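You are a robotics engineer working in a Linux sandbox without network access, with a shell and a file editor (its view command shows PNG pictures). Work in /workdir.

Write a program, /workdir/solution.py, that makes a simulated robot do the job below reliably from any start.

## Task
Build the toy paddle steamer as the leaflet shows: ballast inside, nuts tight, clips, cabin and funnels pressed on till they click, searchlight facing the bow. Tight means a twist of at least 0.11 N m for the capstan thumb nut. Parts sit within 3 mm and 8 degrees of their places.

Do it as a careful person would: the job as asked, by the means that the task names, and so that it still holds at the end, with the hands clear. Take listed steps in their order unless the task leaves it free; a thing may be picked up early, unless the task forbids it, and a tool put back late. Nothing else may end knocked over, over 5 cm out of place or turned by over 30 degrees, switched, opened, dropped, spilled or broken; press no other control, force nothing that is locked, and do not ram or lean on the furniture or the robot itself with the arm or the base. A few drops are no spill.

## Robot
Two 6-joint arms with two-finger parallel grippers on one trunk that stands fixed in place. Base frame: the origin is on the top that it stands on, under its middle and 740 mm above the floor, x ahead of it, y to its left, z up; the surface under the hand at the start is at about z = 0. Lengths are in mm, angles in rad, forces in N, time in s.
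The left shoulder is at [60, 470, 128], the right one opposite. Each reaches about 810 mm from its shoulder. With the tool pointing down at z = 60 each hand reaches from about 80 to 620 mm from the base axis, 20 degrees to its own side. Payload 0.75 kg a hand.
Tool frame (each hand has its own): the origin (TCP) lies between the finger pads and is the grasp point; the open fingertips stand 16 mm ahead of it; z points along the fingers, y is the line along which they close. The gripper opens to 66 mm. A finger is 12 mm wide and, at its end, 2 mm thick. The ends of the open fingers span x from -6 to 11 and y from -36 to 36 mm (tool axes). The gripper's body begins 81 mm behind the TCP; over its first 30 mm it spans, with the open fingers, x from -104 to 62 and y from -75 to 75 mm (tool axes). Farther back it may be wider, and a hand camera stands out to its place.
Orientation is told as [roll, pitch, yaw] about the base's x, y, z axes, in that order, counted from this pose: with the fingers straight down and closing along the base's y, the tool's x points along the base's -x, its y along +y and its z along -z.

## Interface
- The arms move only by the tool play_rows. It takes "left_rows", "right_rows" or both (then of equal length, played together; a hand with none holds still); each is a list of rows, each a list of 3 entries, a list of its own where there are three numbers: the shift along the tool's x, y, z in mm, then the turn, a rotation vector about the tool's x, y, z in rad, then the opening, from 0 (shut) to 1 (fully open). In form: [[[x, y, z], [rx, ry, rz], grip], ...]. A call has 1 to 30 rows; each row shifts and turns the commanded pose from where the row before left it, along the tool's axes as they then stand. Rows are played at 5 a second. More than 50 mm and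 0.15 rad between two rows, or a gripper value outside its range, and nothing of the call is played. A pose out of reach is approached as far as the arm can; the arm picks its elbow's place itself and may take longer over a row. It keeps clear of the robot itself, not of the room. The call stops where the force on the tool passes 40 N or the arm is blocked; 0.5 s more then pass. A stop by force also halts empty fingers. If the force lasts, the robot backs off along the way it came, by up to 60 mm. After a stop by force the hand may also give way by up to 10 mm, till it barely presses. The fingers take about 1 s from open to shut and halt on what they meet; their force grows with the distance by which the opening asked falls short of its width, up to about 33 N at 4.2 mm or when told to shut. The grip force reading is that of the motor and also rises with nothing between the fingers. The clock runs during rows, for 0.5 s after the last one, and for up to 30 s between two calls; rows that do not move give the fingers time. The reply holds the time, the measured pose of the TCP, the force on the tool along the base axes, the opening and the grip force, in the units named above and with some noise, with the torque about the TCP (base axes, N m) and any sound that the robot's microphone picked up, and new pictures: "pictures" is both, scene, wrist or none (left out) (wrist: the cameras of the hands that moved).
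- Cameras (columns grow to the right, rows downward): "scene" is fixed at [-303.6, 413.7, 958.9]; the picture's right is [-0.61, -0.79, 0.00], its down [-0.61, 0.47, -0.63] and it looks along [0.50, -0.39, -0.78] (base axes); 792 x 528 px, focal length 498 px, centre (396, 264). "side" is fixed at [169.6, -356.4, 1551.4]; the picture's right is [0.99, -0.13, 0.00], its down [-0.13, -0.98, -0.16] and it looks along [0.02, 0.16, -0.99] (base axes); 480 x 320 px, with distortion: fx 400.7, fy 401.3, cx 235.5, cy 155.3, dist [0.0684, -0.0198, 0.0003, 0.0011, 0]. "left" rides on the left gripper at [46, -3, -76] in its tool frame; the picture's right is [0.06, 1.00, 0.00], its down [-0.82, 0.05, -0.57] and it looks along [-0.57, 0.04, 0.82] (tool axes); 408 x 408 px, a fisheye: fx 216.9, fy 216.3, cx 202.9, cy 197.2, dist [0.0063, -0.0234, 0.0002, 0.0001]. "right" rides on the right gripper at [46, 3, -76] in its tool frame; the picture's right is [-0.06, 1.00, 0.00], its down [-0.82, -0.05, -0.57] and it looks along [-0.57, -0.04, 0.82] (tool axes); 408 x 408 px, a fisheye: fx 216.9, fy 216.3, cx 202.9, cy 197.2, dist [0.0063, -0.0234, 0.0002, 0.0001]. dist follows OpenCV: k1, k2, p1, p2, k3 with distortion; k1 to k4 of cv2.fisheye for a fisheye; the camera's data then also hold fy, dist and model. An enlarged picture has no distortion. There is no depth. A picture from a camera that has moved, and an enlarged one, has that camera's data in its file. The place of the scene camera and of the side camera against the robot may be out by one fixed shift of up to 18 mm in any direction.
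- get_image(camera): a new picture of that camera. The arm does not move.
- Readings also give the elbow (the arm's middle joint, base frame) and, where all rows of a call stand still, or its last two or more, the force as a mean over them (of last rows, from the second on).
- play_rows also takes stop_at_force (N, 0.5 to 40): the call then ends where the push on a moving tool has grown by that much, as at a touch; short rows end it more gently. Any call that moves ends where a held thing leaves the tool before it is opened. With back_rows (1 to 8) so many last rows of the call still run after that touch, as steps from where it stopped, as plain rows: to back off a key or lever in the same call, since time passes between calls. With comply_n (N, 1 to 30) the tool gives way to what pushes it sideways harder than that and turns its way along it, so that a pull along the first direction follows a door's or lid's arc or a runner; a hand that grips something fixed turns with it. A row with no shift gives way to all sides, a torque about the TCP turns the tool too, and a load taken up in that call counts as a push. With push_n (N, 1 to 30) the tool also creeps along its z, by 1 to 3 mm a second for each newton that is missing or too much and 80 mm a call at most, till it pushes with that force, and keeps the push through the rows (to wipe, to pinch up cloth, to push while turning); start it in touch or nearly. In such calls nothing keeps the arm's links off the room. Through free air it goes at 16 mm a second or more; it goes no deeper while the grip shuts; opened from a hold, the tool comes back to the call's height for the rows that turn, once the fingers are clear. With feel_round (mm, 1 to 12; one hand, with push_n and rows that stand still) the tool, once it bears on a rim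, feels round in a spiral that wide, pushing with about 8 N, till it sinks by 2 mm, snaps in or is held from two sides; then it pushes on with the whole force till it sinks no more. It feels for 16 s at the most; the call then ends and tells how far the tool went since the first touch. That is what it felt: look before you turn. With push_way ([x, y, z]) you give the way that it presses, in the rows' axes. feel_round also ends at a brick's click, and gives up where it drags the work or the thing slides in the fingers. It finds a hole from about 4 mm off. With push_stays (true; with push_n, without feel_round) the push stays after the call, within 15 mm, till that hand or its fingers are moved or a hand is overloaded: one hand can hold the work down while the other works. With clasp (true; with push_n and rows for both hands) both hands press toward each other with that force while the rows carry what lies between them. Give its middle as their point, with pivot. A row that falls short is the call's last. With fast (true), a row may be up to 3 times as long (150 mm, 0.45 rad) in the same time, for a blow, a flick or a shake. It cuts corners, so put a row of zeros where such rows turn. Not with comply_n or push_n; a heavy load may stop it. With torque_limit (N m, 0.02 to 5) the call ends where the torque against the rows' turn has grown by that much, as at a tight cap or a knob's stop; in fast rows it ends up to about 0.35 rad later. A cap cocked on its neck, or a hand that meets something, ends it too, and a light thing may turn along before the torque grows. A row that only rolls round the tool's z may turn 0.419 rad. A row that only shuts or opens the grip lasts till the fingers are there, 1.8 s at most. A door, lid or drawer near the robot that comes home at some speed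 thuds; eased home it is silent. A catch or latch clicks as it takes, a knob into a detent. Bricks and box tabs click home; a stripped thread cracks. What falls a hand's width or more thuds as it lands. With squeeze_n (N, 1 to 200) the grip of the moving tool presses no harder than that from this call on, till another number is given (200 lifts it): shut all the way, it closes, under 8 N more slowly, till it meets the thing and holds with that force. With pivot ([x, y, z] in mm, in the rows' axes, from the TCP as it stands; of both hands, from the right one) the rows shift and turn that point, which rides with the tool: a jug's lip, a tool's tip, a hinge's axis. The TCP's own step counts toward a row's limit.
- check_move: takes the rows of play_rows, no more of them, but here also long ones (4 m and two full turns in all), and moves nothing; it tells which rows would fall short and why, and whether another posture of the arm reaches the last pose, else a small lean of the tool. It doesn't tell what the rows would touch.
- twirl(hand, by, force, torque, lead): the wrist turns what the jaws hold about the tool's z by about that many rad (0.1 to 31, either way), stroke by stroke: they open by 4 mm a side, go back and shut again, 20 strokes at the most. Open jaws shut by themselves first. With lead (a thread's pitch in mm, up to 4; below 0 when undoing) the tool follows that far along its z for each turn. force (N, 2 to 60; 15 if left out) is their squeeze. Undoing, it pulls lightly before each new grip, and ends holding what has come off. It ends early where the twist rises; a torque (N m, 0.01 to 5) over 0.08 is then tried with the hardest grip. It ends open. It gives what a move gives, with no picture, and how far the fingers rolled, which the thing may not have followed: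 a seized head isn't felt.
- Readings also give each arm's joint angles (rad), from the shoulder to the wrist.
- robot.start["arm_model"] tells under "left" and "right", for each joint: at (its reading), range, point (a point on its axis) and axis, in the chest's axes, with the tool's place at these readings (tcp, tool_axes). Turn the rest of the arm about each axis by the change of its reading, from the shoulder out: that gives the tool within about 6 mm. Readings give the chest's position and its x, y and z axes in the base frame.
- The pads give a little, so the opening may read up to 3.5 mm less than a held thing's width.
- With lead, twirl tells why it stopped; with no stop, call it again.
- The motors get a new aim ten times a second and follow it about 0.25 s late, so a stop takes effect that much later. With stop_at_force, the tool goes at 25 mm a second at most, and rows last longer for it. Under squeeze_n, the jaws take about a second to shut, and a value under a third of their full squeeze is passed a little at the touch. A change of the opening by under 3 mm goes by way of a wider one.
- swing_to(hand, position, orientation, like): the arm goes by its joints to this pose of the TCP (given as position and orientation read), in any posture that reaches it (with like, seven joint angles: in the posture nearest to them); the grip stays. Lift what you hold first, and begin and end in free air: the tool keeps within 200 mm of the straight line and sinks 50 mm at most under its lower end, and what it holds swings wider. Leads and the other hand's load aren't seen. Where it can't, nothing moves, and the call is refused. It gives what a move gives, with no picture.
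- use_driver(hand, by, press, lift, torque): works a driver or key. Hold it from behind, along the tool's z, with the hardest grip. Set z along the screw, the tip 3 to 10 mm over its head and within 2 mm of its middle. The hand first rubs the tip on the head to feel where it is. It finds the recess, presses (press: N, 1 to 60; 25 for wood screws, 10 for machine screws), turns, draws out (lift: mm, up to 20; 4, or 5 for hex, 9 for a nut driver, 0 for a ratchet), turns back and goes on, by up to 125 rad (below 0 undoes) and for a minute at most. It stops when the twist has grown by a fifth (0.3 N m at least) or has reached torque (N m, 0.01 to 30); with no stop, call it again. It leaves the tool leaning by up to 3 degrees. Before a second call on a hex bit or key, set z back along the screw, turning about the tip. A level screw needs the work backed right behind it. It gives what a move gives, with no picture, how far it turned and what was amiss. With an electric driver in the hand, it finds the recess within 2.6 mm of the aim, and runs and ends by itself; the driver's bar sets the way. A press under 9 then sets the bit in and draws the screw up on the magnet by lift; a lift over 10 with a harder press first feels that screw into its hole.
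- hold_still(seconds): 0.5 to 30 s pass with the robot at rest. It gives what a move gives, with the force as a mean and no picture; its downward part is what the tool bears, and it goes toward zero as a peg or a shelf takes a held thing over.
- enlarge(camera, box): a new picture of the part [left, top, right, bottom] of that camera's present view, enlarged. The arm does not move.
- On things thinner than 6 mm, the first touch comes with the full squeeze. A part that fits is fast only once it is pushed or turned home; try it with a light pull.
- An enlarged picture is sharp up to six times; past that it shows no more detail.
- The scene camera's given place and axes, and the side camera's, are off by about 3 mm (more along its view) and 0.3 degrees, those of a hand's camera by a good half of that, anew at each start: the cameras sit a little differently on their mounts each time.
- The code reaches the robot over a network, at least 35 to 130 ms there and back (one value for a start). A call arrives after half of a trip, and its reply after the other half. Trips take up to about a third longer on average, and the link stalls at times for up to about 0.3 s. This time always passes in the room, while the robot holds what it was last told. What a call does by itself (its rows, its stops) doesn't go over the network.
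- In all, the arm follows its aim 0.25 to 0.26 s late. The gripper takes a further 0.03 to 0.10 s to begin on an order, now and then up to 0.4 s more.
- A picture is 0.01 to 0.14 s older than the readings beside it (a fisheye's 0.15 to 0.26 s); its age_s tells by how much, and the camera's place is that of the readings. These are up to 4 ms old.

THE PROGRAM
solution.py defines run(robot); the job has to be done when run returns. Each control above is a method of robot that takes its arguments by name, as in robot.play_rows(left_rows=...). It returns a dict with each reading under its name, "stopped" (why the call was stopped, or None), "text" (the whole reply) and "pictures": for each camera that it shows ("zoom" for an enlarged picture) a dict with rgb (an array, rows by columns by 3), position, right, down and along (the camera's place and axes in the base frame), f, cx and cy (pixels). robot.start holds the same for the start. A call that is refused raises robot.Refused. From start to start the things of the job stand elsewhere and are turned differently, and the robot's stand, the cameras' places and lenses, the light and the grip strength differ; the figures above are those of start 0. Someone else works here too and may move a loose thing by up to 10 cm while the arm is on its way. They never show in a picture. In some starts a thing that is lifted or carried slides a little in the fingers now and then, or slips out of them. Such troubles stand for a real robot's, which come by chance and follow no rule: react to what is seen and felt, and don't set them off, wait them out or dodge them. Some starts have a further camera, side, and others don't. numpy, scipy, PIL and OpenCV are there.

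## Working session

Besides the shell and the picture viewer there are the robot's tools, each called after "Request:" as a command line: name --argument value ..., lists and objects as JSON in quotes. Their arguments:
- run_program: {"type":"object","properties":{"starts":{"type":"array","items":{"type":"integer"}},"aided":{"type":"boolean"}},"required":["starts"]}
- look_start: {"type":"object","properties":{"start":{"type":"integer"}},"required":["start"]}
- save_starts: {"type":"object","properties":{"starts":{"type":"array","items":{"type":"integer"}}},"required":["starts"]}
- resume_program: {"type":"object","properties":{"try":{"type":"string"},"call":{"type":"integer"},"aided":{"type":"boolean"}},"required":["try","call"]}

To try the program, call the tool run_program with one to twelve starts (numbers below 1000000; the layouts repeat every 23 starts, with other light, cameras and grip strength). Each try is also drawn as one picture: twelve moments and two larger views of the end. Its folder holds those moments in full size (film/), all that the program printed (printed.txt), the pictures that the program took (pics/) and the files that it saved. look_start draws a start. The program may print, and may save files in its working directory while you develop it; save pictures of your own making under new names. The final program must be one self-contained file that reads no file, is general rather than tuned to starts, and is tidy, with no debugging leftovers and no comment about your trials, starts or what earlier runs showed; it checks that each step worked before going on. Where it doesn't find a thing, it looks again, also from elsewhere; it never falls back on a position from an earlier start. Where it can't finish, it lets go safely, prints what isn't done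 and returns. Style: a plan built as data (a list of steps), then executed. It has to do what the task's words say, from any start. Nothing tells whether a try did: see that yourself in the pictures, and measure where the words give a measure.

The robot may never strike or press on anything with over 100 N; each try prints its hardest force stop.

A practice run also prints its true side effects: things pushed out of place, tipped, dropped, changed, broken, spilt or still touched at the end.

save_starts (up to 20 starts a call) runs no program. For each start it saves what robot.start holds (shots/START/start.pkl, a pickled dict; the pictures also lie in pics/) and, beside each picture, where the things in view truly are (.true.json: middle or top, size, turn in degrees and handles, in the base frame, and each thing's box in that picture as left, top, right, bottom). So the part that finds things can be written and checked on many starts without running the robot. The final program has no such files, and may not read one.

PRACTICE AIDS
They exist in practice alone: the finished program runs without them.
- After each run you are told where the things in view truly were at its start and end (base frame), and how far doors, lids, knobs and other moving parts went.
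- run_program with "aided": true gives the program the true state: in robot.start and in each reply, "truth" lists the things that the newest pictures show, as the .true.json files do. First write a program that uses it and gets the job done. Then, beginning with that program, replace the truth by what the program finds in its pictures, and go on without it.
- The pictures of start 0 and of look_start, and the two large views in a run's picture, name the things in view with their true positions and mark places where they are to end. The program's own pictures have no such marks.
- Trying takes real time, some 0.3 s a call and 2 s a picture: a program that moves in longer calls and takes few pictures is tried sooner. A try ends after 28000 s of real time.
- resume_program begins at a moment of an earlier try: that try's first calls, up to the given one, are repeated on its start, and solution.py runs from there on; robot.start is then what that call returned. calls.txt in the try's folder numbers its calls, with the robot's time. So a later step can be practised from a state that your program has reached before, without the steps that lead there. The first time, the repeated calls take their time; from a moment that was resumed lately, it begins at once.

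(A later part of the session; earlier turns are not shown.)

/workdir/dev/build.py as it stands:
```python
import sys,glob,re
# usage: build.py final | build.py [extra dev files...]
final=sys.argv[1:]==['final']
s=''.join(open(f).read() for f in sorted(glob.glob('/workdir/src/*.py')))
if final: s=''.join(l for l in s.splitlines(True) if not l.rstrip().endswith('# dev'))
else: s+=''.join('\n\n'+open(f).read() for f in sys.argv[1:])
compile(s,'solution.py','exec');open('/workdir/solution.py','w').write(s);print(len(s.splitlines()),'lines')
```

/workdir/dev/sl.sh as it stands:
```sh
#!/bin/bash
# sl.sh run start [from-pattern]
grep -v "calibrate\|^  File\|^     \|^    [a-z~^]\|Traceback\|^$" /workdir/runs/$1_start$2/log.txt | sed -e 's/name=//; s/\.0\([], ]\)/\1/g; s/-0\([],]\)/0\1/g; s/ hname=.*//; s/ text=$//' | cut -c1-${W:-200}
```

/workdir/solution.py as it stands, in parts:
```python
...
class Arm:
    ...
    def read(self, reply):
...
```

View /workdir/runs/047_start105/film.png

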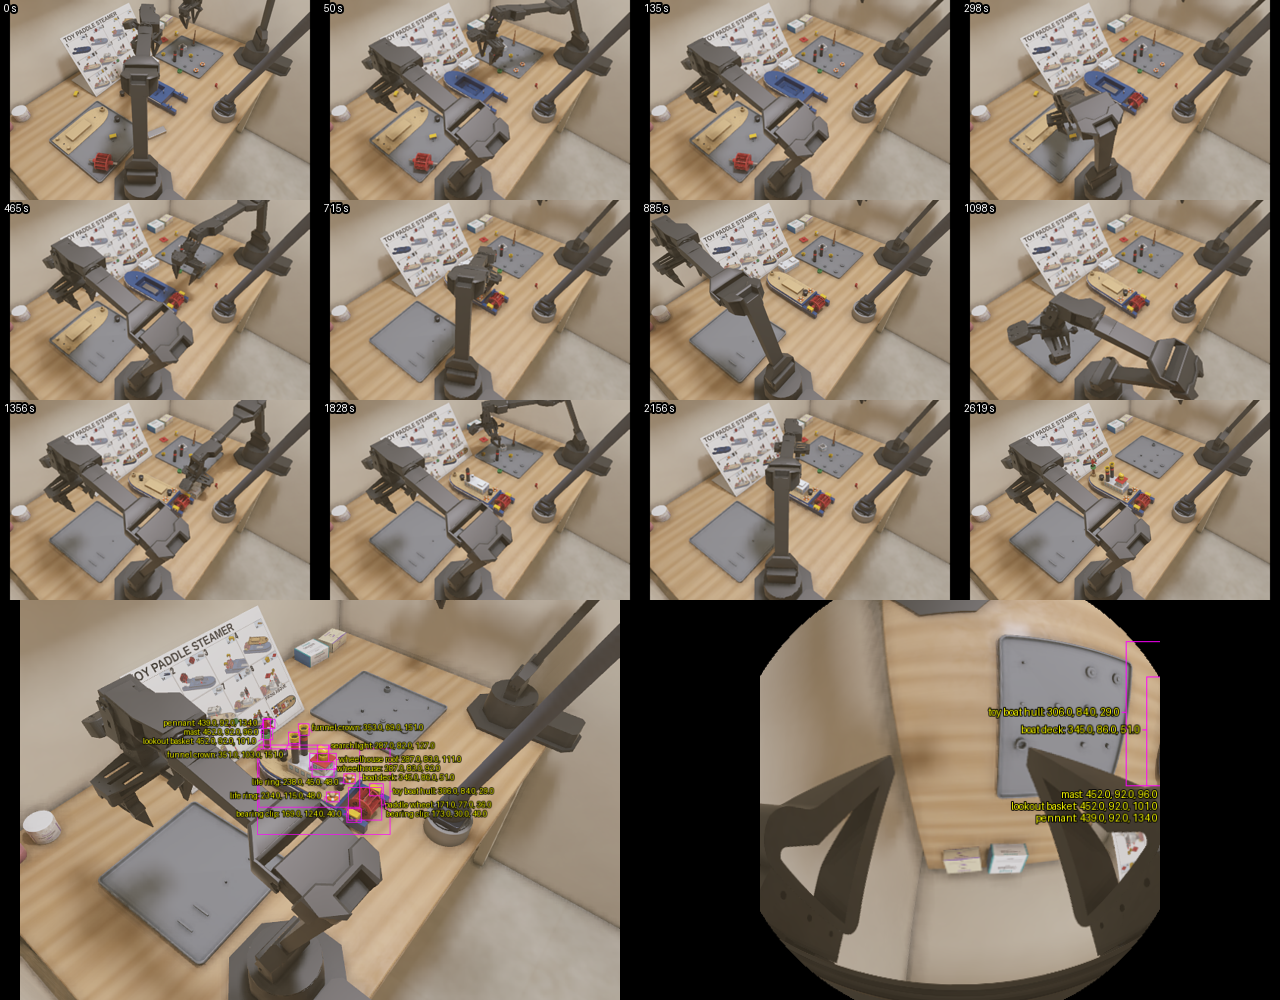

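```bash
cd /workdir; W=170 dev/sl.sh 047 105 | awk '/starboard funnel/,/wheelhouse/' | cut -c1-170 | grep -v "^#.* look " | head -150
```

```text
== step 11 starboard funnel call 908 t 1524 cpu 107
#337 t1524 c908 plan funnel cost=3.71 lean=20 yaw=60 side=right at=[395.37,-170.14,0.46] relay=None
#338 t1534 c912 locate funnel score=0.79 moved=[-2.57,4.61,4.03,0.02,-0.02,0]
#339 t1538 c915 close funnel score=0.93 moved=[0.96,0.16,0.18,0,-0.02,0.01]
#340 t1543 c918 grip funnel width=16.6 miss=[0.48,-0.1,0.79,0,0,0.01] shift=[-0.1,0.49,0.09,0,0,0]
#341 t1553 c922 boat support=0.88 moved=[-0.21,0.77,-2.02,0,-0.01,0.01]
#342 t1553 c923 held funnel support=[0.95,0.95] seen=284 moved=[-0.18,-0.72,-0.11,0,-0.01,0.01]
#343 t1553 c923 mouth cabin support=0.96 seen=42 moved=[-0.29,-0.01,0,0,0,0]
#344 t1557 c926 held funnel support=[0.94,0.94] seen=280 moved=[-1.12,0.95,-0.45,-0.01,-0.02,-0.02]
#345 t1557 c926 mouth cabin support=0.98 seen=49 moved=[0.13,-0.38,0.02,0,0,0]
#346 t1566 c932 trim tries=5 miss=[0.19,-0.37,0,0.77,0.11,-0.26] above=5.33
#347 t1568 c934 held funnel support=[0.94,0.94] seen=272 moved=[-1.34,-0.82,-0.38,0.01,-0.02,0.02]
#348 t1568 c934 dip funnel miss=[0.93,-1.25,2.26,-1.47,1.13,-0.54] slid=1.61
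#349 t1571 c936 held funnel support=[0.89,0.89] seen=268 moved=[0.53,-4.35,0.86,0.04,0,0.07]
#350 t1571 c936 dip funnel miss=[-1.5,-5.51,1.3,1.12,3.67,-3.75] slid=4.47
#351 t1587 c941 boat support=0.83 moved=[-0.74,0.14,2.06,0,0.01,0]
#352 t1587 c942 held funnel support=[0.95,0.95] seen=238 moved=[-3.44,0.69,-1.22,0,-0.05,0]
#353 t1587 c942 mouth cabin support=0.9 seen=52 moved=[-0.01,0,0,0,0,0.01]
#354 t1591 c945 held funnel support=[0.93,0.93] seen=251 moved=[0.54,-1.37,-0.05,0.01,0.01,0.02]
#355 t1591 c945 mouth cabin support=0.97 seen=46 moved=[-0.05,0,0,0,0,0]
#356 t1596 c948 trim tries=2 miss=[-0.09,0.12,0,-0.44,-0.89,0.41] above=3.52
#357 t1599 c950 held funnel support=[0.95,0.95] seen=256 moved=[1.45,-1.16,0.66,0,0.02,0.03]
#358 t1599 c950 dip funnel miss=[-1.57,-0.04,-0.26,1.89,1.42,-1.59] slid=1.97
#359 t1602 c952 held funnel support=[0.95,0.95] seen=252 moved=[0.12,0.04,0.54,0,0,0]
#360 t1602 c952 dip funnel miss=[-2.62,0.24,-0.54,2.35,1.77,-2.16] slid=0.56
#361 t1608 c955 held funnel support=[0.95,0.95] seen=258 moved=[0.18,0.36,0.38,0,0,0]
#362 t1608 c955 dip funnel miss=[-2.57,0.87,-0.68,2.55,1.58,-2.09] slid=0.55
#363 t1612 c959 boat support=0.83 moved=[-0.29,-0.36,-0.44,0,0,0]
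#364 t1612 c960 held funnel support=[0.94,0.94] seen=262 moved=[-0.15,0.53,0.2,-0.01,0,-0.01]
#365 t1612 c960 mouth cabin support=0.9 seen=41 moved=[0.01,0,0,0,0,0]
#366 t1616 c963 held funnel support=[0.94,0.94] seen=266 moved=[0.45,0.1,0.09,0,0.01,0]
#367 t1616 c963 mouth cabin support=0.99 seen=47 moved=[0,0,0,0,0,0]
#368 t1624 c968 trim tries=4 miss=[-0.4,-0.23,0,-1.23,-0.09,0.11] above=4.63
#369 t1626 c970 held funnel support=[0.94,0.94] seen=270 moved=[0.35,0.07,0.36,0,0,0]
#370 t1626 c970 dip funnel miss=[-1.11,0.14,-0.83,0.65,0.61,-0.15] slid=0.51
#371 t1630 c972 held funnel support=[0.94,0.94] seen=262 moved=[-0.17,0.21,0.49,0,0,0]
#372 t1630 c972 dip funnel miss=[-1.71,0.53,-1.4,0.71,0.78,-0.73] slid=0.56
#373 t1635 c975 held funnel support=[0.94,0.94] seen=269 moved=[0.04,-0.08,0.25,0,0,0]
#374 t1635 c975 dip funnel miss=[-1.45,0.29,-1.52,0.77,0.98,-1.14] slid=0.26
#375 t1647 c995 findboat support=0.87 moved=[1.03,1.67,0.71,0.01,0,0]
#376 t1658 c999 boat support=0.83 moved=[-0.66,-1.59,0.8,-0.01,0,0]
#377 t1658 c1000 held funnel support=[0.93,0.93] seen=250 moved=[-1.63,-0.69,0.45,0,-0.01,0.01]
#378 t1658 c1000 mouth cabin support=0.95 seen=40 moved=[-0.09,0,0,0,0,0]
#379 t1662 c1003 held funnel support=[0.92,0.92] seen=247 moved=[-0.23,0.35,0.21,0,0,-0.01]
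#380 t1662 c1003 mouth cabin support=0.99 seen=45 moved=[-0.03,0,0,0,0,0]
#381 t1672 c1010 trim tries=6 miss=[-0.29,0.53,0,-0.25,0.51,0.27] above=4.46
#382 t1675 c1012 held funnel support=[0.93,0.93] seen=246 moved=[-0.25,-0.11,0.2,0,0,0]
#383 t1675 c1012 dip funnel miss=[-2.02,2.75,-3.44,0.03,-0.62,-0.06] slid=0.34
#384 t1679 c1014 held funnel support=[0.95,0.95] seen=242 moved=[-1.03,1.79,0.2,-0.02,-0.01,-0.03]
#385 t1679 c1014 dip funnel miss=[-2.09,4.72,-3.94,-0.74,-2.09,0.92] slid=2.08
#386 t1684 c1017 held funnel support=[0.96,0.96] seen=220 moved=[-0.2,1.17,-0.03,-0.01,-0.01,-0.02]
#387 t1684 c1017 dip funnel miss=[-2.59,6.16,-3.96,-1.09,-3.07,1.49] slid=1.19
#388 t1689 c1021 boat support=0.84 moved=[0,0.53,0.65,0,0,0]
#389 t1689 c1022 held funnel support=[0.96,0.96] seen=221 moved=[0.63,1.23,-0.68,-0.01,0,-0.02]
#390 t1689 c1022 mouth cabin support=1 seen=45 moved=[0.1,0,0,0,0,0]
#391 t1693 c1025 held funnel support=[0.94,0.94] seen=221 moved=[-0.7,-0.13,0.47,0,0,-0.01]
#392 t1693 c1025 mouth cabin support=1 seen=36 moved=[-0.37,-0.02,-0.01,0,0,0]
#393 t1703 c1032 trim tries=6 miss=[-0.48,0,0,-0.47,-0.55,-0.06] above=7.15
#394 t1706 c1034 held funnel support=[0.94,0.94] seen=222 moved=[-0.76,-2.2,-0.53,0.02,-0.02,0.04]
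#395 t1706 c1034 dip funnel miss=[0.65,-2.59,-4.58,-0.74,3.11,-1.71] slid=2.38
#396 t1706 c1034 ease left=7.42 astray=0.63 force=[-2.66,-5.09,5.38]
#397 t1707 c1035 ease left=7.33 astray=0.97 force=[-3.1,-5.63,6.1]
#398 t1709 c1036 ease left=7.34 astray=2.21 force=[-7.26,-12.35,4.79]
#399 t1711 c1037 ease left=7.17 astray=3.05 force=[0.63,0.41,11.15]
#400 t1714 c1039 press newtons=8 left=7.08 force=[-4.1,-5.64,8.78] heard=
#401 t1720 c1041 press newtons=12 left=6.81 force=[-3.21,-3.23,13.81] heard=
#402 t1728 c1046 boat support=0.84 moved=[-0.11,-0.11,-1.51,0,0,0]
#403 t1728 c1047 held funnel support=[0.91,0.91] seen=258 moved=[5.97,-0.66,-0.11,0.01,0.07,0.03]
#404 t1728 c1047 mouth cabin support=1 seen=36 moved=[0.03,0,0,0,0,0]
#405 t1735 c1052 held funnel support=[0.91,0.91] seen=269 moved=[0.55,0.29,-0.53,0,0,-0.01]
#406 t1735 c1052 mouth cabin support=1 seen=50 moved=[0.6,0.03,0.03,0,0,0]
#407 t1749 c1061 trim tries=8 miss=[0.02,-0.48,0,0.37,-0.39,0.18] above=2.78
#408 t1751 c1063 held funnel support=[0.91,0.91] seen=258 moved=[-0.16,-0.74,-0.65,0.01,-0.01,0]
#409 t1751 c1063 dip funnel miss=[1.89,-0.74,0.55,-1.11,0.98,0.04] slid=1.0
#410 t1755 c1065 held funnel support=[0.92,0.92] seen=258 moved=[0.29,-0.13,-0.19,0,0,0]
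#411 t1755 c1065 dip funnel miss=[-0.38,0.37,0.48,-0.64,1.05,-0.22] slid=0.37
#412 t1761 c1068 held funnel support=[0.92,0.92] seen=252 moved=[-1.08,-0.8,-0.45,0.01,-0.01,0.02]
#413 t1761 c1068 dip funnel miss=[1.23,-0.97,0.62,-1.57,1.8,-0.9] slid=1.41
#414 t1766 c1072 boat support=0.85 moved=[0.25,0.4,0.26,0,0,0]
#415 t1766 c1073 held funnel support=[0.91,0.91] seen=260 moved=[1.1,0.43,0.78,-0.01,0.01,-0.01]
#416 t1766 c1073 mouth cabin support=1 seen=48 moved=[-0.03,0,0,0,0,0]
#417 t1770 c1076 held funnel support=[0.9,0.9] seen=255 moved=[-0.52,-0.52,-0.47,0.01,-0.01,0]
#418 t1770 c1076 mouth cabin support=1 seen=46 moved=[-0.32,-0.01,-0.02,0,0,0]
#419 t1788 c1087 trim tries=9 miss=[0.54,1.57,0,-0.28,-0.62,0.1] above=4.59
#420 t1790 c1089 held funnel support=[0.91,0.91] seen=257 moved=[-0.06,-0.19,0.25,0,0,0]
#421 t1790 c1089 dip funnel miss=[-3.39,-0.83,0.29,0.56,0.85,0.45] slid=0.32
#422 t1794 c1091 held funnel support=[0.91,0.91] seen=259 moved=[-0.05,-0.03,-0.12,0,0,0]
#423 t1794 c1091 dip funnel miss=[-3.8,-0.97,0.28,0.5,1.13,0.37] slid=0.14
#424 t1800 c1094 held funnel support=[0.92,0.92] seen=253 moved=[-0.1,-0.12,-0.01,0,0,0]
#425 t1800 c1094 dip funnel miss=[-4.88,-0.38,0.47,0.8,1.18,-0.11] slid=0.15
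#426 t1803 c1096 trouble what=Trouble('the funnel does not go on')
#427 t1812 c1100 held funnel support=[0.85,0.85] seen=225 moved=[-3.38,-3.44,-2.52,0.03,-0.05,0.03]
#428 t1818 c1103 down funnel z=0.08
#429 t1823 c1106 plan funnel cost=3.97 lean=20 yaw=75 side=right at=[390,-190,4] relay=None
#430 t1826 c1108 locate funnel score=0.84 moved=[-4.37,7.38,0.17,0.01,-0.01,0]
#431 t1826 c1108 plan funnel cost=3.97 lean=20 yaw=75 side=right at=[385.63,-182.62,4.17] relay=None
#432 t1828 c1110 locate funnel score=0.9 moved=[0.14,0.1,0.02,0,0,0]
#433 t1832 c1113 close funnel score=0.96 moved=[1.22,1.16,0.47,0.02,-0.02,0.03]
#434 t1835 c1115 grip funnel width=16.3 miss=[0.53,-0.16,0.39,0,0.01,0] shift=[0.2,0.09,-0.11,0,0,0]
#435 t1845 c1119 boat support=0.88 moved=[1.19,-0.03,-1.41,0,-0.01,0.01]
#436 t1845 c1120 held funnel support=[0.95,0.95] seen=276 moved=[-0.01,-0.16,-0.38,0,-0.01,0.01]
#437 t1845 c1120 mouth cabin support=1 seen=37 moved=[-0.33,-0.02,0,0,0,0]
#438 t1849 c1123 held funnel support=[0.93,0.93] seen=272 moved=[-2.1,-0.28,-0.14,0,-0.04,0.02]
#439 t1849 c1123 mouth cabin support=0.98 seen=55 moved=[0.08,-0.58,0.15,0,0,-0.01]
#440 t1857 c1128 trim tries=4 miss=[0.08,-0.5,0,0.58,-1.01,0.39] above=6.36
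#441 t1859 c1130 held funnel support=[0.9,0.9] seen=263 moved=[0.25,-4.61,1,0.04,0,0.08]
#442 t1859 c1130 dip funnel miss=[-2.36,-4.5,0.85,1.83,3.73,-3.73] slid=4.72
#443 t1864 c1134 boat support=0.88 moved=[0.19,-0.04,-0.47,0,0,0]
#444 t1864 c1135 held funnel support=[0.92,0.92] seen=236 moved=[-0.81,-2.61,-1.16,0.03,-0.03,0.03]
#445 t1864 c1135 mouth cabin support=0.99 seen=45 moved=[-0.33,-0.02,0,0,0,0]
#446 t1871 c1140 held funnel support=[0.93,0.93] seen=239 moved=[-3.56,0.98,-1.56,0,-0.07,-0.02]
#447 t1871 c1140 mouth cabin support=1 seen=59 moved=[0.04,0,0,0,0,0]
#448 t1877 c1144 trim tries=3 miss=[-0.06,0.42,0,2.3,-1.54,-0.22] above=10.54
#449 t1880 c1146 held funnel support=[0.95,0.95] seen=220 moved=[-1.3,0.72,-0.5,0,-0.02,-0.02]
#450 t1880 c1146 dip funnel miss=[-0.27,1.23,1.5,-4.2,1.61,1.25] slid=1.57
#451 t1884 c1148 held funnel support=[0.94,0.94] seen=230 moved=[-0.66,1.46,-0.56,-0.01,-0.02,-0.02]
#452 t1884 c1148 dip funnel miss=[-1.21,3.2,1,-5.52,1.42,2.1] slid=1.69
#453 t1889 c1151 held funnel support=[0.93,0.93] seen=226 moved=[-0.68,0.77,0.06,-0.01,-0.01,-0.02]
#454 t1889 c1151 dip funnel miss=[-2.54,3.05,1.75,-6,1.1,2.76] slid=1.03
#455 t1904 c1156 boat support=0.84 moved=[-1.95,-0.03,1.3,0,0.01,-0.01]
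#456 t1904 c1157 held funnel support=[0.88,0.92] seen=272 moved=[8.85,-0.77,3.99,0,0.16,0.05]
#457 t1904 c1157 mouth cabin support=0.9 seen=30 moved=[0.43,0.11,0.01,0,0,0.01]
#458 t1910 c1161 held funnel support=[0.92,0.92] seen=270 moved=[0.09,-0.57,-0.12,0,0,0.01]
#459 t1910 c1161 mouth cabin support=1 seen=45 moved=[0.41,0.02,0.03,0,0,0]
#460 t1921 c1168 trim tries=6 miss=[-0.11,0.15,0,-0.04,-0.34,0.06] above=4.46
#461 t1923 c1170 held funnel support=[0.92,0.92] seen=264 moved=[-0.29,-0.27,-0.24,0.01,-0.01,0.01]
#462 t1923 c1170 dip funnel miss=[-1.41,-0.02,0.35,-0.34,1.1,-0.22] slid=0.47
#463 t1927 c1172 held funnel support=[0.93,0.93] seen=264 moved=[1.14,0.5,0.03,0,0.01,0]
#464 t1927 c1172 dip funnel miss=[-4.47,1.42,0.52,0.3,1.43,-1.01] slid=1.25
#465 t1933 c1175 held funnel support=[0.92,0.92] seen=262 moved=[-0.54,-0.92,-0.12,0.01,-0.01,0]
#466 t1933 c1175 dip funnel miss=[-5.32,0.36,0.29,-0.1,1.88,-1.09] slid=1.07
#467 t1944 c1194 findboat support=0.87 moved=[1.68,1.58,1.51,0.01,-0.01,0]
#468 t1958 c1199 boat support=0.87 moved=[0.07,-1.62,-0.93,-0.01,0,0.01]
#469 t1958 c1200 held funnel support=[0.9,0.9] seen=259 moved=[-0.23,-1.09,-0.32,0.01,-0.01,0]
#470 t1958 c1200 mouth cabin support=0.98 seen=54 moved=[-0.32,-0.02,0,0,0,0]
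#471 t1962 c1203 held funnel support=[0.9,0.9] seen=259 moved=[0.23,0.44,0.33,-0.01,0,0]
#472 t1962 c1203 mouth cabin support=1 seen=48 moved=[-0.18,-0.01,-0.01,0,0,0]
#473 t1971 c1209 trim tries=5 miss=[-0.42,0.3,0,0.05,0.85,0.07] above=5.81
#474 t1973 c1211 held funnel support=[0.91,0.91] seen=255 moved=[0.04,0.35,-0.1,0,0,-0.01]
#475 t1973 c1211 dip funnel miss=[-0.26,0.21,1.04,-0.29,-0.7,0.46] slid=0.37
#476 t1977 c1213 held funnel support=[0.91,0.91] seen=256 moved=[-0.12,-0.36,-0.06,0,0,0]
#477 t1977 c1213 dip funnel miss=[-0.13,0.48,0.96,-0.61,-0.54,0.14] slid=0.38
#478 t1983 c1216 held funnel support=[0.91,0.91] seen=260 moved=[0.26,-0.08,0.01,0,0,0.01]
#479 t1983 c1216 dip funnel miss=[1.09,0.48,1.3,-0.48,0.08,-0.61] slid=0.28
#480 t1988 c1220 boat support=0.87 moved=[0.29,0.29,-0.6,0,0,0]
#481 t1988 c1221 held funnel support=[0.9,0.9] seen=260 moved=[0.17,-0.19,-0.2,0,0,0]
#482 t1988 c1221 mouth cabin support=1 seen=42 moved=[-0.39,-0.02,0,0,0,0]
#483 t1994 c1225 held funnel support=[0.9,0.9] seen=255 moved=[0.1,0.56,0.16,0,0,-0.01]
#484 t1994 c1225 mouth cabin support=1 seen=52 moved=[-0.38,-0.02,-0.02,0,0,0]
#485 t2003 c1231 trim tries=5 miss=[0.44,-0.33,0,-0.26,0.2,-0.04] above=2.33
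```

```bash
cd /workdir; cat src/i_build.py
```

```text
class Builder(Workplace):
    """Takes parts, carries them over and fits them."""

    def __init__(self, robot):
        super().__init__(robot)
        self.fitted = {"hull": self.hull}
        self.workers, self.lookouts = {}, {}   # by label: the arm that fitted a part, and its posture when it first checked it
        self.aimed_at, self.snaps_before, self.unheard = None, 0, 0

    def seat_of(self, step):
        return self.fitted[step.on].T @ step.seat

    # -- choosing grips

    @staticmethod
    def pick_rise(name):
        return max(MESHES[name].points[:, 2].max() - KINDS[name].height + 40, 90 if name == "deck" else 55)

    def pairings(self, name, take, give):
        """The cheapest way to combine costs by lean and yaw of taking a part and of giving it: cost, and which lean and yaw."""
        kind = KINDS[name]
        period = 2 * PI / kind.order if kind.order and name != "crown" else 1e-4
        alike = np.abs(wrap(kind.yaws[:, None] - kind.yaws, period)) < 0.01
        total = take + np.where(alike, give[:, None], np.inf).min(axis=2)
        lean, yaw = np.unravel_index(np.argmin(total), total.shape)
        return total[lean, yaw], lean, yaw

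    def plan(self, step, things):
        """Which of these parts to take, with which arm and grip, and where to set it down to change hands or stand it up."""
        bench, name, rise = self.bench, step.name, self.pick_rise(step.name)
        give = {arm: bench.grasp_costs(arm, name, lifted(self.seat_of(step), 2), step.depth + 30, things) for arm in self.arms}
        for costs in give.values():
            costs[:, KINDS[name].spare] = np.inf
            if step.finish == "screw":
                costs[1:] = np.inf
            if name == "deck":   # only this way round does the camera see through the bow hole
                costs[:, 0] += 60
                costs += 15 * np.abs(LEANS[:, None])
            if step.on == "mast":   # leaning this way, the held part hides the mast
                costs += 25 * np.maximum(LEANS[:, None], 0)
            if name == "pennant":
                costs[:, 0] += 3
        take = {(thing, arm): bench.grasp_costs(arm, name, thing.T, rise, [thing]) for thing in things for arm in self.arms}
        ways = [(*self.pairings(name, costs + 100 * on_its_side(name, thing.T), give[arm]), thing, arm, None)
                for (thing, arm), costs in take.items()]
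        best = min(ways, key=lambda way: way[0])
        detour = 8.0 + 6 * (name in ("mast", "funnel", "deck"))
        last = min(self.arms, key=lambda arm: give[arm].min())
        (thing, first), costs = min(take.items(), key=lambda item: item[1].min())
        if best[0] > costs.min() + give[last].min() + detour:
            for poses in bench.relay_spots(thing, (first, last)):
                for T in poses:
                    there = {arm: bench.grasp_costs(arm, name, T, rise, [thing]) for arm in {first, last}}
                    cost, lean, turn = self.pairings(name, costs, there[first])
                    onward = (there[last][np.abs(LEANS) < 1].min() + 40 if on_its_side(name, T)
                              else self.pairings(name, there[last], give[last])[0])
                    ways.append((cost + onward + detour, lean, turn, thing, first, T))
                best = min(ways, key=lambda way: way[0])
                if best[0] < costs.min() + give[last].min() + detour + 3:
                    break
        cost, lean, yaw, thing, arm, relay = best
        log("plan", name=name, cost=cost, lean=LEANS[lean] / DEG, yaw=KINDS[name].yaws[yaw] / DEG, side=arm.side, at=thing.T[:3, 3], relay=None if relay is None else relay[:3, 3])  # dev
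        if cost > 150:
            raise Trouble(f"no grip on the {name} has room")
        return thing, arm, grasp_pose(name, KINDS[name].yaws[yaw], LEANS[lean]), KINDS[name].widths[yaw], relay

    def best_seat(self, seat, rise):
        """Of the look-alike poses on a seat, the turn at which the held part is best let down."""
        turns = variants(self.held.name)
        tools = lifted(seat, 2) @ turns @ inv(self.in_hand)
        costs = self.bench.costs(self.holder, tools, roomy_opening(self.held.name), rise)
        self.aimed_at = tools[np.argmin(costs)]
        if costs.min() > 150:
            raise Trouble(f"the {self.held.name} cannot be brought there as it is held")
        return turns[np.argmin(costs)]

    # -- taking and setting down

    def take(self, step):
        """Pick up a part for this step. Returns where it has to be set down, if it has to."""
        if not self.bench.likeliest(step.name):
            self.find_again(step.name)
        things = self.bench.likeliest(step.name)
        if not things:
            raise Trouble(f"no {step.name} has been found")
        for _ in range(4):
            thing, arm, grasp, width, relay = self.plan(step, things)
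            planned, self.aimed_at, arm.opening = thing.T, thing.T @ grasp, 1.0
            self.travel(arm, arm.chain.solve(lifted(planned @ grasp, self.pick_rise(step.name))))
            self.locate(arm, thing)
            change = gap(planned, thing.T)
            if norm(change[:3]) < 8 and norm(change[3:]) < 5 * DEG:
                break
            things = [thing]
        arm.opening = roomy_opening(step.name) / FULL_OPENING
        arm.settle(lifted(thing.T @ grasp, self.pick_rise(step.name) - 25), within=2.5, speed=120, tries=2)
        arm.settle(lifted(thing.T @ grasp, 6), within=2.0, speed=50, tries=2)
        close = arm.look(apply(thing.T, thing.mesh.points))
        found = self.refine(close, step.name, thing.T, close.fingers + self.bench.screens([thing]))
        log("close", view=close, name=step.name, T=found.T, score=found.score, moved=gap(thing.T, found.T), tool=arm.tool)  # dev
        if found.score < 0.4:
            arm.rise(self.pick_rise(step.name))
            raise Missing(thing)
        thing.T = found.T
        arm.settle(thing.T @ grasp, within=1.0, tries=8)
        if norm(gap(arm.tool, thing.T @ grasp)[:3]) > 4.5:
            raise Balked(f"the hand does not get to the {step.name}")
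        before = arm.tool  # dev
        arm.grip(0)
        in_hand = inv(arm.tool) @ thing.T
        log("grip", name=step.name, width=arm.width, miss=gap(thing.T @ grasp, before), shift=gap(before, arm.tool))  # dev
        if abs(arm.width - width + 1) > 4.5:
            self.let_go(arm, self.pick_rise(step.name))
            raise Missing(thing)
        in_hand[1, 3] -= apply(in_hand, [0, 0, KINDS[step.name].height])[1]
        self.held, self.holder, self.in_hand, self.held_width = thing, arm, in_hand, width
        self.bench.things.remove(thing)
        arm.rise(max(40, step.depth + 15 if thing.T[2, 3] > ABOARD else 0))
        self.check_hold()
        return relay

    def let_go(self, arm, rise, opening=FULL_OPENING):
        arm.ease()
        arm.grip(opening)
        self.held = self.holder = None
        arm.rise(rise)

    def set_down(self, spot):
        arm, thing = self.holder, self.held
        spot = spot @ self.best_seat(spot, 40)
        self.travel(arm, arm.chain.solve(lifted(spot, 40) @ inv(self.in_hand)))
        self.see_held(arm.look(apply(arm.tool @ self.in_hand, thing.mesh.points)))
        arm.settle(lifted(spot, 7) @ inv(self.in_hand), within=2.0)
        self.check_hold()
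        foot = (arm.tool @ self.in_hand)[:3, 3]
        arm.dip(foot, foot[2] - spot[2, 3] + 5)
        log("down", name=thing.name, z=(arm.tool @ self.in_hand)[2, 3] - spot[2, 3])  # dev
        thing.T = spot
        self.bench.things.append(thing)
        self.let_go(arm, self.pick_rise(thing.name), min(roomy_opening(thing.name) + 6, FULL_OPENING))

    def put_aside(self):
        """Set the held part down on the nearest free place."""
        arm, tools = self.holder, variants(self.held.name) @ inv(self.in_hand)
        self.held.T = arm.tool @ self.in_hand
        spots = [T for poses in self.bench.relay_spots(self.held, [arm]) for T in poses]
        if not spots:
            raise Trouble(f"there is no free place for the {self.held.name}")
        costs = [self.bench.costs(arm, lifted(T, 2) @ tools, roomy_opening(self.held.name), 40).min() for T in spots]
        self.set_down(spots[np.argmin(costs)])

    # -- fitting

    def approach(self, step):
        """Carry the held part over its seat, wherever the boat now stands. Returns its pose where they will meet."""
        arm, rise = self.holder, step.depth + 30
        for _ in range(4):
            seat = self.seat_of(step)
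            turn = self.best_seat(seat, rise)
            hidden = step.name == "deck"
            if hidden and not self.peek_at_boat(arm, lifted(seat @ turn, rise) @ inv(self.in_hand)):
                self.find_boat()
            self.travel(arm, arm.chain.solve(lifted(self.seat_of(step) @ turn, rise) @ inv(self.in_hand)))
            if not hidden and not self.see_boat(arm):
                self.find_boat()
            elif norm(gap(seat, self.seat_of(step))[:3]) < 10:
                return self.seat_of(step) @ turn @ at(z=step.depth), turn
        raise Trouble("the boat cannot be made out from above")

    def hover(self, mouth):
        """Bring the held part 5 mm over the mouth; from higher up in two stages, as the first may overshoot."""
        arm, tool = self.holder, lifted(levelled(mouth), 5) @ inv(self.in_hand)
        if arm.tool[2, 3] > tool[2, 3] + 15:
            arm.line(lifted(tool, 11), speed=60, rest=3)
        arm.settle(tool, within=1.8)
        self.check_hold()

    def see_mouth(self, step, mouth, turn, spread):
        """Measure the held part and the one it goes on in one picture. Returns the better pose where they will meet."""
        arm, mesh = self.holder, self.held.mesh
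        view = arm.look(np.r_[apply(arm.tool @ self.in_hand, mesh.points), apply(lifted(mouth, -step.depth), mesh.points)], 8)
        self.see_held(view)
        parents = [self.fitted[step.on]] + [self.fitted.get("deck")] * (step.finish == "screw")
        parents += [thing for thing in self.fitted.values() if thing.name == "clip" and step.name == "deck"]
        back = inv(parents[0].place @ step.seat @ turn @ at(z=step.depth))
        tilt = 2.5 if step.on == "mast" else 0.3
        fit = Fit([view], [(parent.mesh, back @ parent.place) for parent in parents], mouth, firmness(spread, 0.5, tilt, 0.7),
                  screens=view.fingers + self.held_body() + self.bench.screens(parents), reach=(2.5 * spread, 1.5, 1, 0.6, 0.4))
        log("mouth", view=view, name=parents[0].name, T=fit.T @ back @ parents[0].place, support=fit.support, seen=fit.seen, moved=gap(mouth, fit.T), held=self.held_body()[0][1], hname=self.held.name)  # dev
        return fit.T if fit.support > 0.4 else mouth

    def see_stud(self, mouth):
        """Turn the deck's pose over the hull till its bow hole is over the stud seen through it; None if none shows."""
        arm, belief = self.holder, firmness(2, 0.3, 0.1, 0.1)
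        sight = apply(mouth, [BOW_HOLE, 0, 0]) - arm.camera()[:3, 3]
        starts = [at(*xy) for xy in np.r_[[[0, 0]], circle(1, 6), circle(2, 12), circle(3, 18)]]

        def rating(fit):
            return (fit.support - 0.45) * fit.seen ** 0.5

        for x, y in (0, 0), (5, 0), (-5, 0), (0, 5), (0, -5):
            self.hover(at(*sight[:2] * 7 / sight[2]) @ mouth @ at(x, y))
            guess = arm.tool @ self.in_hand @ at(BOW_HOLE)
            view = arm.look(guess[None, :3, 3]).crop(guess[:3, 3], 8)
            hole = max((Fit([view], alone(ROUND_HOLE), guess @ start, belief, reach=(1, 0.6, 0.3)) for start in starts[:19]), key=rating)
            stud = max((Fit([view], alone(STUD_TIP), levelled(hole.T, mouth[2, 3]) @ start, belief, screens=[(PEEPHOLE, hole.T)],
                            reach=(0.8, 0.5, 0.3)) for start in starts), key=rating)
            along, across, _ = apply(inv(mouth @ at(BOW_HOLE)), (guess + stud.T - hole.T)[:3, 3])
            log("stud", view=view, name="deck", T=hole.T @ at(-BOW_HOLE), hole=hole.support, off=gap(guess, hole.T)[:2] @ mouth[:2, :2], rating=rating(stud), moved=[along, across])  # dev
            if hole.support < 0.7:
                return mouth
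            if rating(stud) > 2.8:
                return mouth @ at(CLIP_LINE + along, 0, 0, across / (BOW_HOLE - CLIP_LINE)) @ at(-CLIP_LINE)
        return None

    def line_up(self, step, x, y):
        """Bring the held part just over its seat, so far off. Returns where they meet and the look-alike turn chosen."""
        arm = self.holder
        for _ in range(3):
            mouth, turn = self.approach(step)
            self.hover(self.see_mouth(step, mouth, turn, 1.5))
            mouth = levelled(self.see_mouth(step, mouth, turn, 0.8))
            if step.name != "deck":
                self.trim(at(*levelled(arm.tool @ pose(axes=DOWNWARD))[:2, :2] @ [x, y]) @ mouth)
                return mouth, turn
            mouth = self.see_stud(mouth)
            if mouth is not None:
                self.hover(mouth)
                self.trim(mouth @ at(BOW_HOLE + y, 0, 0, x / 85) @ at(-BOW_HOLE))
                return mouth, turn
            self.find_boat()
        raise Trouble("the stud does not show through the deck's hole")

    def trim(self, mouth):
        """Correct the wrist until the part, let down by the shoulder, would meet the mouth squarely."""
        arm = self.holder
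        if self.sunk(mouth) < -8:
            arm.dip((arm.tool @ self.in_hand)[:3, 3], -self.sunk(mouth) - 5)
        arm.relax()
        for k in range(10):
            part = arm.tool @ self.in_hand
            miss = gap(part, mouth)
            miss[:3] += arm.way_down(part[:3, 3])[0] * miss[2]
            if max(norm(miss[:2]), abs(miss[5]) * self.held.mesh.radius) < 0.4 + 0.04 * k:
                break
            arm.nudge(part[:3, 3], 0.6 * miss[[0, 1, 5]])
        log("trim", tries=k, miss=miss * [1, 1, 1, 57.3, 57.3, 57.3], above=part[2, 3] - mouth[2, 3])  # dev

    def sunk(self, mouth):
        """How far the held part has gone in; the deck, at the higher of its holes."""
        self.check_hold()
        points = [[BOW_HOLE, 0, 0], [-107, 0, 0]] if self.held.name == "deck" else [[0, 0, 0]]
        return mouth[2, 3] - apply(self.holder.tool @ self.in_hand, points)[:, 2].max()

    def clicked(self):
        return self.robot.snaps > self.snaps_before

    def pushed_back(self):
        """Look how far the held part has been pushed up or aside between the pads, in mm."""
        arm, before = self.holder, self.in_hand
        if self.held.name == "deck":
            self.see_held(arm.look())
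            return 0.0
        self.see_held(arm.look(apply(arm.tool @ before, self.held.mesh.points), 10), self.bench.screens())
        slid = gap(arm.tool @ before, arm.tool @ self.in_hand)[:3]
        if slid[2] < -1.5:   # nothing pulls it down: the picture misleads
            self.in_hand = before
            return 0.0
        return norm(slid)

    def enter(self, step, mouth):
< truncated lines 274-288 >
...lf.sunk(mouth) > min(step.depth / 2, 4):
                return True
            if slid > 3:
                break
        return False

    def ease_in(self, step, mouth):
        """Let a started snap fit down by the shoulder; a clip, which can stray along the axle, is kept over its fork."""
        arm = self.holder
        for _ in range(4):
            part, left = arm.tool @ self.in_hand, step.depth - self.sunk(mouth)
            astray = gap(part, mouth)[:3] @ mouth[:3, 1]
            log("ease", left=left, astray=astray, force=arm.force)  # dev
            if self.clicked() or left < 0 or arm.force[2] > BEARING:
                break
            if step.name == "clip" and abs(astray) > 0.7:
                arm.nudge(part[:3, 3], 0.7 * astray * np.r_[mouth[:2, 1], 0], free=False)
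            arm.dip(part[:3, 3], np.clip(left + 0.5, 1.5, 3), straight_after=0)

    def push_home(self, step, mouth):
        """Bring the started part down to its seat. Returns whether it got there."""
        arm, left = self.holder, step.depth - self.sunk(mouth)
        if left < 3 and step.finish == "lay":
            return True
        if step.finish == "click":
            self.ease_in(step, mouth)
        elif left > 4 and step.finish == "lay":
            arm.line(pose((arm.tool @ self.in_hand)[:3, 3] - left * UP, mouth[:3, :3]) @ inv(self.in_hand), speed=40, free=False)
        for newtons in (8, 12) if step.finish == "click" else (2, 4):
            point = apply(arm.tool @ self.in_hand, [0, 0, KINDS[step.name].height])
            arm.press(point, 3 if self.clicked() else newtons)
            left = step.depth - self.sunk(mouth)
            log("press", newtons=newtons, left=left, force=arm.force, heard="snap" * self.clicked())  # dev
            if left < -5 and not self.clicked():
                return False
            if self.clicked() or step.finish == "screw" or (step.finish == "lay" and left < 3):
                return True
            arm.wiggle(point, min(1.0 / self.held.mesh.radius, 0.08))
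        return self.clicked() or (step.name != "clip" and self.sunk(mouth) > min(step.depth / 2, step.depth - 3))

    def fit(self, step):
        """Fit the held part, trying round about if it lands on a rim, and let go of it."""
        arm, thing = self.holder, self.held
        self.snaps_before = self.robot.snaps if step.finish == "click" else np.inf
        for k, (x, y) in enumerate(SEARCH):
            if k == 3:
                self.find_boat()
            mouth, turn = self.line_up(step, x, y)
            if self.enter(step, mouth) and self.push_home(step, mouth):
                break
            arm.ease()
            arm.rise(self.sunk(mouth) + 20)
        else:
            raise Trouble(f"the {step.name} does not go on")
        place = self.fitted[step.on].place @ step.seat
        thing.place = nearest_variant(step.name, place @ turn, place)
        thing.T = self.hull.T @ thing.place
        self.bench.things.append(thing)
        self.fitted[step.label], self.workers[step.label] = thing, arm
        self.lookouts.pop(step.label, None)
        if step.finish == "screw":
            self.held = self.holder = None
        else:
            self.let_go(arm, self.pick_rise(step.name) - 15, roomy_opening(step.name))

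    # -- pressing home again

    def sprung(self):
        """How many of the parts that have clicked have been heard to come loose again."""
        due = sum(step.finish == "click" and step.label in self.fitted for step in PLAN)
        return due - self.robot.snaps + self.robot.pops - self.unheard

    def press_again(self, thing, newtons):
        """Press on a fitted part with the fingertips; on the cabin, by its roof once that is on."""
        spot, opening = at(z=thing.mesh.points[:, 2].max()), 0
        if thing.name == "cabin":
            spot, opening = (at(-28, 0, 67), 32) if "roof" in self.fitted else (at(-28, 0, 42), 0)
        under = [other for other in self.fitted.values() if norm(other.T[:2, 3] - (thing.T @ spot)[:2, 3]) < 5] + [thing]
        tools = np.array([spot @ at(yaw=yaw * DEG) @ pose(axes=rot([0, lean, 0]) @ DOWNWARD) @ at(-4, 0, -FINGER_LENGTH)
                          for lean in LEANS[:5] for yaw in SQUARELY])
        costs = np.array([self.bench.costs(arm, thing.T @ tools, opening, 40, under) + np.arange(20) // 4 for arm in self.arms])
        if costs.min() > 150:
            return
        side, best = np.unravel_index(np.argmin(costs), costs.shape)
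        arm = self.arms[side]
        for _ in range(2):
            self.travel(arm, arm.chain.solve(lifted(thing.T @ tools[best], 45)))
            arm.grip(FULL_OPENING)
            if self.see_boat(arm):
                break
            self.find_boat()
        arm.grip(opening)
        for height, within in (40, 2.0), (20, 1.5), (4, 1.0):
            arm.settle(lifted(thing.T @ tools[best], height), within)
        point, self.snaps_before = (thing.T @ spot)[:3, 3], self.robot.snaps
        arm.dip(point, 6)
        for share in (0.6, 1.0):
            if not self.clicked():
                arm.press(point, share * newtons)
        log("again", name=thing.name, newtons=newtons, cost=costs.min(), miss=gap(thing.T @ tools[best], arm.tool)[:3], force=arm.force, sprung=self.sprung(), view=arm.look(point[None], 30))  # dev
        arm.ease()
        arm.rise(45)
        arm.grip(FULL_OPENING)

    def make_fast(self):
        """Press the snap fits home in turn, the cabin first and last, until what has come loose has clicked again.

        A click can go unheard, so after the hardest round it is enough that the last sound was one.
        """
        snapped = [self.fitted[step.label] for step in PLAN[::-1] if step.finish == "click" and step.label in self.fitted]
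        cabin = [thing for thing in snapped if thing.name == "cabin"]
        for newtons in (9, 14, 10):
            for thing in cabin + [other for other in snapped if other not in cabin] + cabin:
                if self.sprung() > 0:
                    self.press_again(thing, newtons)
            if newtons > 9 and not self.robot.popped_last:
                break
        self.unheard += self.sprung()

    # -- screwing

    def see_nut(self, arm, nut, height):
        """Where the foot of a started nut is, so high above its seat; None if it does not show there."""
        guess = lifted(nut.T, height)
        view = arm.look(apply(guess, nut.mesh.points), 10)
        fit = max((Fit([view], alone(nut.mesh), guess @ at(x, y), firmness(3, 0.4, 0.3, 10), screens=view.fingers, reach=(2, 1.2, 0.8, 0.5))
                   for x, y in np.r_[[[0, 0]], circle(2, 6)]), key=lambda fit: fit.support)
        log("nut", view=view, name="nut", T=fit.T, support=fit.support, moved=gap(guess, fit.T)[:3], tool=arm.tool)  # dev
        return fit.T[:3, 3] if fit.support > 0.6 else None

    def regrip(self, arm, nut, height, squeeze):
        """Open, turn the wrist back, and grip the nut squarely where it now stands, so high above its seat."""
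        arm.ease()
        arm.grip(roomy_opening("nut"))
        self.move_boat(pose(np.r_[arm.tool[:2, 3] - nut.T[:2, 3], 0]) @ self.hull.T)
        arm.roll(-STROKE - arm.aim[5])
        grasp = at(yaw=yaw_of(arm.tool @ pose(axes=DOWNWARD))) @ grasp_pose("nut", 0, 0)
        for _ in range(3):
            self.see_boat(arm)
            foot = self.see_nut(arm, nut, height)
            arm.settle(pose(nut.T[:3, 3] + height * UP if foot is None else foot) @ grasp, within=1.0, tries=6)
            arm.grip(0, squeeze_n=squeeze)
            if abs(arm.width - KINDS["nut"].width + 1) < 4.5:
                return
            self.let_go(arm, 40, roomy_opening("nut"))
            self.find_boat()
            self.travel(arm, arm.chain.solve(pose(nut.T[:3, 3] + 30 * UP) @ grasp))
        raise Missing(nut)

    def screw_down(self, arm, nut):
        """Run a nut most of the way down in light strokes; then feel for its seat and tighten it, pressing the boat down."""
        idle, twists, squeeze = [], [], SQUEEZE
        for stroke in range(LIGHT_STROKES + 7):
            height = max(THREAD_LENGTH - stroke * STROKE / PI * PITCH, 0.3)
            self.regrip(arm, nut, height, 6 if stroke < LIGHT_STROKES else squeeze)
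            if stroke < LIGHT_STROKES:
                gripped = arm.width
                arm.dip(arm.tool[:3, 3], 1.0, rest=1)
                arm.roll(STROKE - arm.aim[5])
                idle.append(arm.twist)
                if arm.width < gripped - 1:   # it has strayed to the pads' edge, where turning back would strike it
                    self.let_go(arm, 25, roomy_opening("nut"))
                log("stroke", twist=arm.twist, z=arm.tool[2, 3], width=arm.width)  # dev
                continue
            arm.press(arm.tool[:3, 3], 10)
            while arm.aim[5] < STROKE:
                arm.roll(0.1 if twists and twists[-1] > 0.07 else 0.2, rest=1)
                twists.append(arm.twist - np.median(idle))
                if sum(twist > TIGHT for twist in twists[-5:]) >= 3:
                    nut.tight = True
                    log("tight", friction=np.median(idle), stroke=stroke, twists=twists[-12:], z=arm.tool[2, 3])  # dev
                    return
                if len(twists) > 8 and np.median(twists[-8:]) > 0.08:
                    twists, squeeze = [], squeeze + 5
                    break
            log("loose", friction=np.median(idle), twists=twists[-27:], z=arm.tool[2, 3])  # dev
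        raise Trouble("the nut does not get tight")

    def tighten(self, arm, nut):
        try:
            self.screw_down(arm, nut)
        finally:
            arm.ease()
            arm.grip(roomy_opening("nut"), squeeze_n=200)
            arm.rise(self.pick_rise("nut") - 15)

    # -- checking and carrying on

    def sight_seat(self, arm, thing):
        """Whether a fitted part shows at its place; how well it shows, and in which pose."""
        if not self.see_boat(arm):
            q = arm.q
            self.find_boat()
            self.travel(arm, arm.chain.solve(lifted(arm.chain.forward(q), 20), q))
            self.see_boat(arm)
        view = arm.look(apply(thing.T, thing.mesh.points), 12)
        screens = view.fingers + self.bench.screens([thing])
        guess = flag_turned(view, thing.T, screens, 90) if thing.name == "pennant" else thing.T
        fit = max((Fit([view], alone(thing.mesh), guess @ at(yaw=yaw * DEG), firmness(2, 3, 3, 5), screens=screens,
                       reach=(4, 2.5, 1.5, 1, 0.6)) for yaw in ROLLS.get(thing.name, [0])), key=lambda fit: fit.support)
        shift, turn = apply(fit.T, thing.mesh.middle) - thing.middle, gap(thing.T, fit.T)[3:]
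        sight = unit(thing.middle - view.T[:3, 3])
        paint, _ = paint_match(view, thing.mesh, fit.T, screens)
        log("seat", view=view, name=thing.name, T=fit.T, support=fit.support, paint=paint, across=norm(np.cross(shift, sight)), along=shift @ sight, turn=turn / DEG)  # dev
        shown = fit.support > 0.55 and paint > 0.3
        square = thing.name == "nut" or (norm(turn) < 8 * DEG and (thing.name not in ROLLS or abs(turn[2]) < 4.5 * DEG))
        seated = shown and square and norm(np.cross(shift, sight)) < 2.5 and abs(shift @ sight) < 8
        return seated, fit.support * paint - 0.01 * norm(shift), inv(self.hull.T) @ fit.T

    def check_seat(self, step):
        """See that the part sits, from other sides too if in doubt. If it does not, it counts as loose again."""
        thing, arm = self.fitted[step.label], self.workers[step.label]
        lookout = self.lookouts.setdefault(step.label, arm.q)
        arm.grip(FULL_OPENING)
        if norm(arm.q - lookout) > 0.1:
            self.travel(arm, lookout)
        sightings = [self.sight_seat(arm, thing)]
        for _ in range(2):
            options, leans = self.bench.viewpoints(arm, thing.middle, 170, (0, 20, -20))
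            if not sightings[-1][0] and len(options):
                self.travel(arm, options[np.argmin(np.abs(np.abs(options[:, 5] - arm.q[5]) - 2) - leans)])
                sightings.append(self.sight_seat(arm, thing))
        seated, _, place = max(sightings, key=lambda sighting: sighting[:2])
        if not seated and step.finish != "screw" and not self.clicked():
            del self.fitted[step.label]
            thing.T, thing.place = self.hull.T @ place, None
            raise Trouble(f"the {step.label} does not sit")

    def recover(self, step, trouble):
        """After a mishap, get back to empty hands and a known place of the part."""
        log("trouble", what=repr(trouble))  # dev
        if self.aimed_at is not None:
            self.bench.shunned += [self.aimed_at] * (4 if isinstance(trouble, Balked) else 1)
        if isinstance(trouble, Missing):
            self.bench.things.remove(trouble.thing)
            self.fitted.pop(step.label, None)
            self.find_again(step.name, trouble.thing.middle)
        elif self.held:
            arm = self.holder
            arm.ease()
            where = apply(arm.tool @ self.in_hand, self.held.mesh.middle)
            arm.rise(30)
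            try:
                self.check_hold()
                self.put_aside()
            except Lost:
                self.let_go(arm, 20)
                self.find_again(step.name, where)
        else:
            self.draw_back()

    def draw_back(self):
        for arm in self.arms:
            if arm.tool[2, 3] < 200:
                arm.ease()
                arm.rise(30)

    def attempt(self, step):
        """Carry a step on from where it stands. Returns whether it is done, rather than the part passed on."""
        if step.label not in self.fitted:
            relay = self.take(step)
            if relay is not None:
                self.set_down(relay)
                return False
            self.fit(step)
        thing = self.fitted[step.label]
        if step.finish == "screw" and not thing.tight:
            self.tighten(self.workers[step.label], thing)
        self.check_seat(step)
        self.make_fast()
        return True

    def do(self, step):
        """Carry out a step of the plan, going on anew after a mishap."""
        trouble, self.bench.shunned, self.aimed_at = None, [], None
        for _ in range(10):
            try:
                if trouble:
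                    self.recover(step, trouble)
                trouble = None
                if self.attempt(step):
                    return
            except Trouble as mishap:
                trouble = mishap
        raise Trouble(f"the {step.label} cannot be brought to its place ({trouble})")

    def stand_clear(self):
        """Put down whatever is still held, and take the hands away."""
        for action in [self.draw_back] + [self.put_aside] * bool(self.held) + [lambda arm=arm: self.park(arm) for arm in self.arms]:
            try:
                action()
            except Trouble as trouble:
                print(f"While standing clear: {trouble}.")
```

```bash
cd /workdir; python3 dev/build.py final; wc solution.py; awk '{ if (length($0)>140) c++ } END {print c" lines >140"}' solution.py; grep -n -i "log(\|pickle\|open(\|# dev\|trial\|start [0-9]\|run [0-9]\|print(" solution.py; python3 -c "
import ast,sys
src=open('solution.py').read();t=ast.parse(src)
import collections,re
defs=[n.name for n in ast.walk(t) if isinstance(n,(ast.FunctionDef,ast.ClassDef))]
tops=[x.id for n in t.body if isinstance(n,ast.Assign) for tg in n.targets for x in ast.walk(tg) if isinstance(x,ast.Name)]
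for d in set(defs+tops):
    if len(re.findall(r'\b'+d+r'\b',src))<2 and not d.startswith('__'): print('unused',d)
for f in ast.walk(t):
    if isinstance(f,ast.FunctionDef):
        st={n.id for n in ast.walk(f) if isinstance(n,ast.Name) and isinstance(n.ctx,ast.Store)}
        ld={n.id for n in ast.walk(f) if isinstance(n,ast.Name) and isinstance(n.ctx,ast.Load)}
        ar={a.arg for a in f.args.args}
        u=(st|ar)-ld-{'_','self'}
        if u: print(f.name,u)
"; sed -n 1,60p solution.py
```

```text
2567 lines
  2567  16222 133148 solution.py
2 lines >140
510:            logs = np.log(cv2.GaussianBlur(self.rgb.astype(np.float32), (0, 0), 0.7) + floor)
1313:def footprint(mesh, T):
1510:        room = np.array([on_map(floor, grid[:, None] + footprint(mesh, T)).min(axis=1) for T in stances])
2519:                print(f"While standing clear: {trouble}.")
2564:        print(f"Stopped: {trouble}. Not done: {', '.join(dict.fromkeys(step.label for step in undone))}.")
2567:        print("A snap fit was pressed home without a click being heard.")
"""Builds the toy paddle steamer with two arms, steered by model-based vision."""
import collections
import copy
import itertools

import cv2
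import numpy as np
from scipy.optimize import least_squares
from scipy.spatial.transform import Rotation

PI = np.pi
DEG = PI / 180
UP = np.array([0.0, 0.0, 1.0])
DOWNWARD = np.diag([-1.0, 1.0, -1.0])


# ---------------------------------------------------------------- poses (4 x 4, mm)

def pose(position=(0, 0, 0), axes=None):
    T = np.eye(4)
    T[:3, 3] = position
    if axes is not None:
        T[:3, :3] = axes
    return T


def rot(vector):
    return Rotation.from_rotvec(vector).as_matrix()


def rotvec(axes):
    return Rotation.from_matrix(axes[:3, :3]).as_rotvec()


def at(x=0.0, y=0.0, z=0.0, yaw=0.0):
    return pose((x, y, z), rot([0, 0, yaw]))


def inv(T):
    return pose(-T[:3, :3].T @ T[:3, 3], T[:3, :3].T)


def apply(T, points):
    return np.asarray(points, float) @ T[:3, :3].T + T[:3, 3]


def yaw_of(T):
    return np.arctan2(T[1, 0] - T[0, 1], T[0, 0] + T[1, 1])


def wrap(angle, period=2 * PI):
    return (angle + period / 2) % period - period / 2


def norm(v):
    return np.linalg.norm(v, axis=-1)


def unit(v):
    return v / (norm(v)[..., None] + 1e-12)
```

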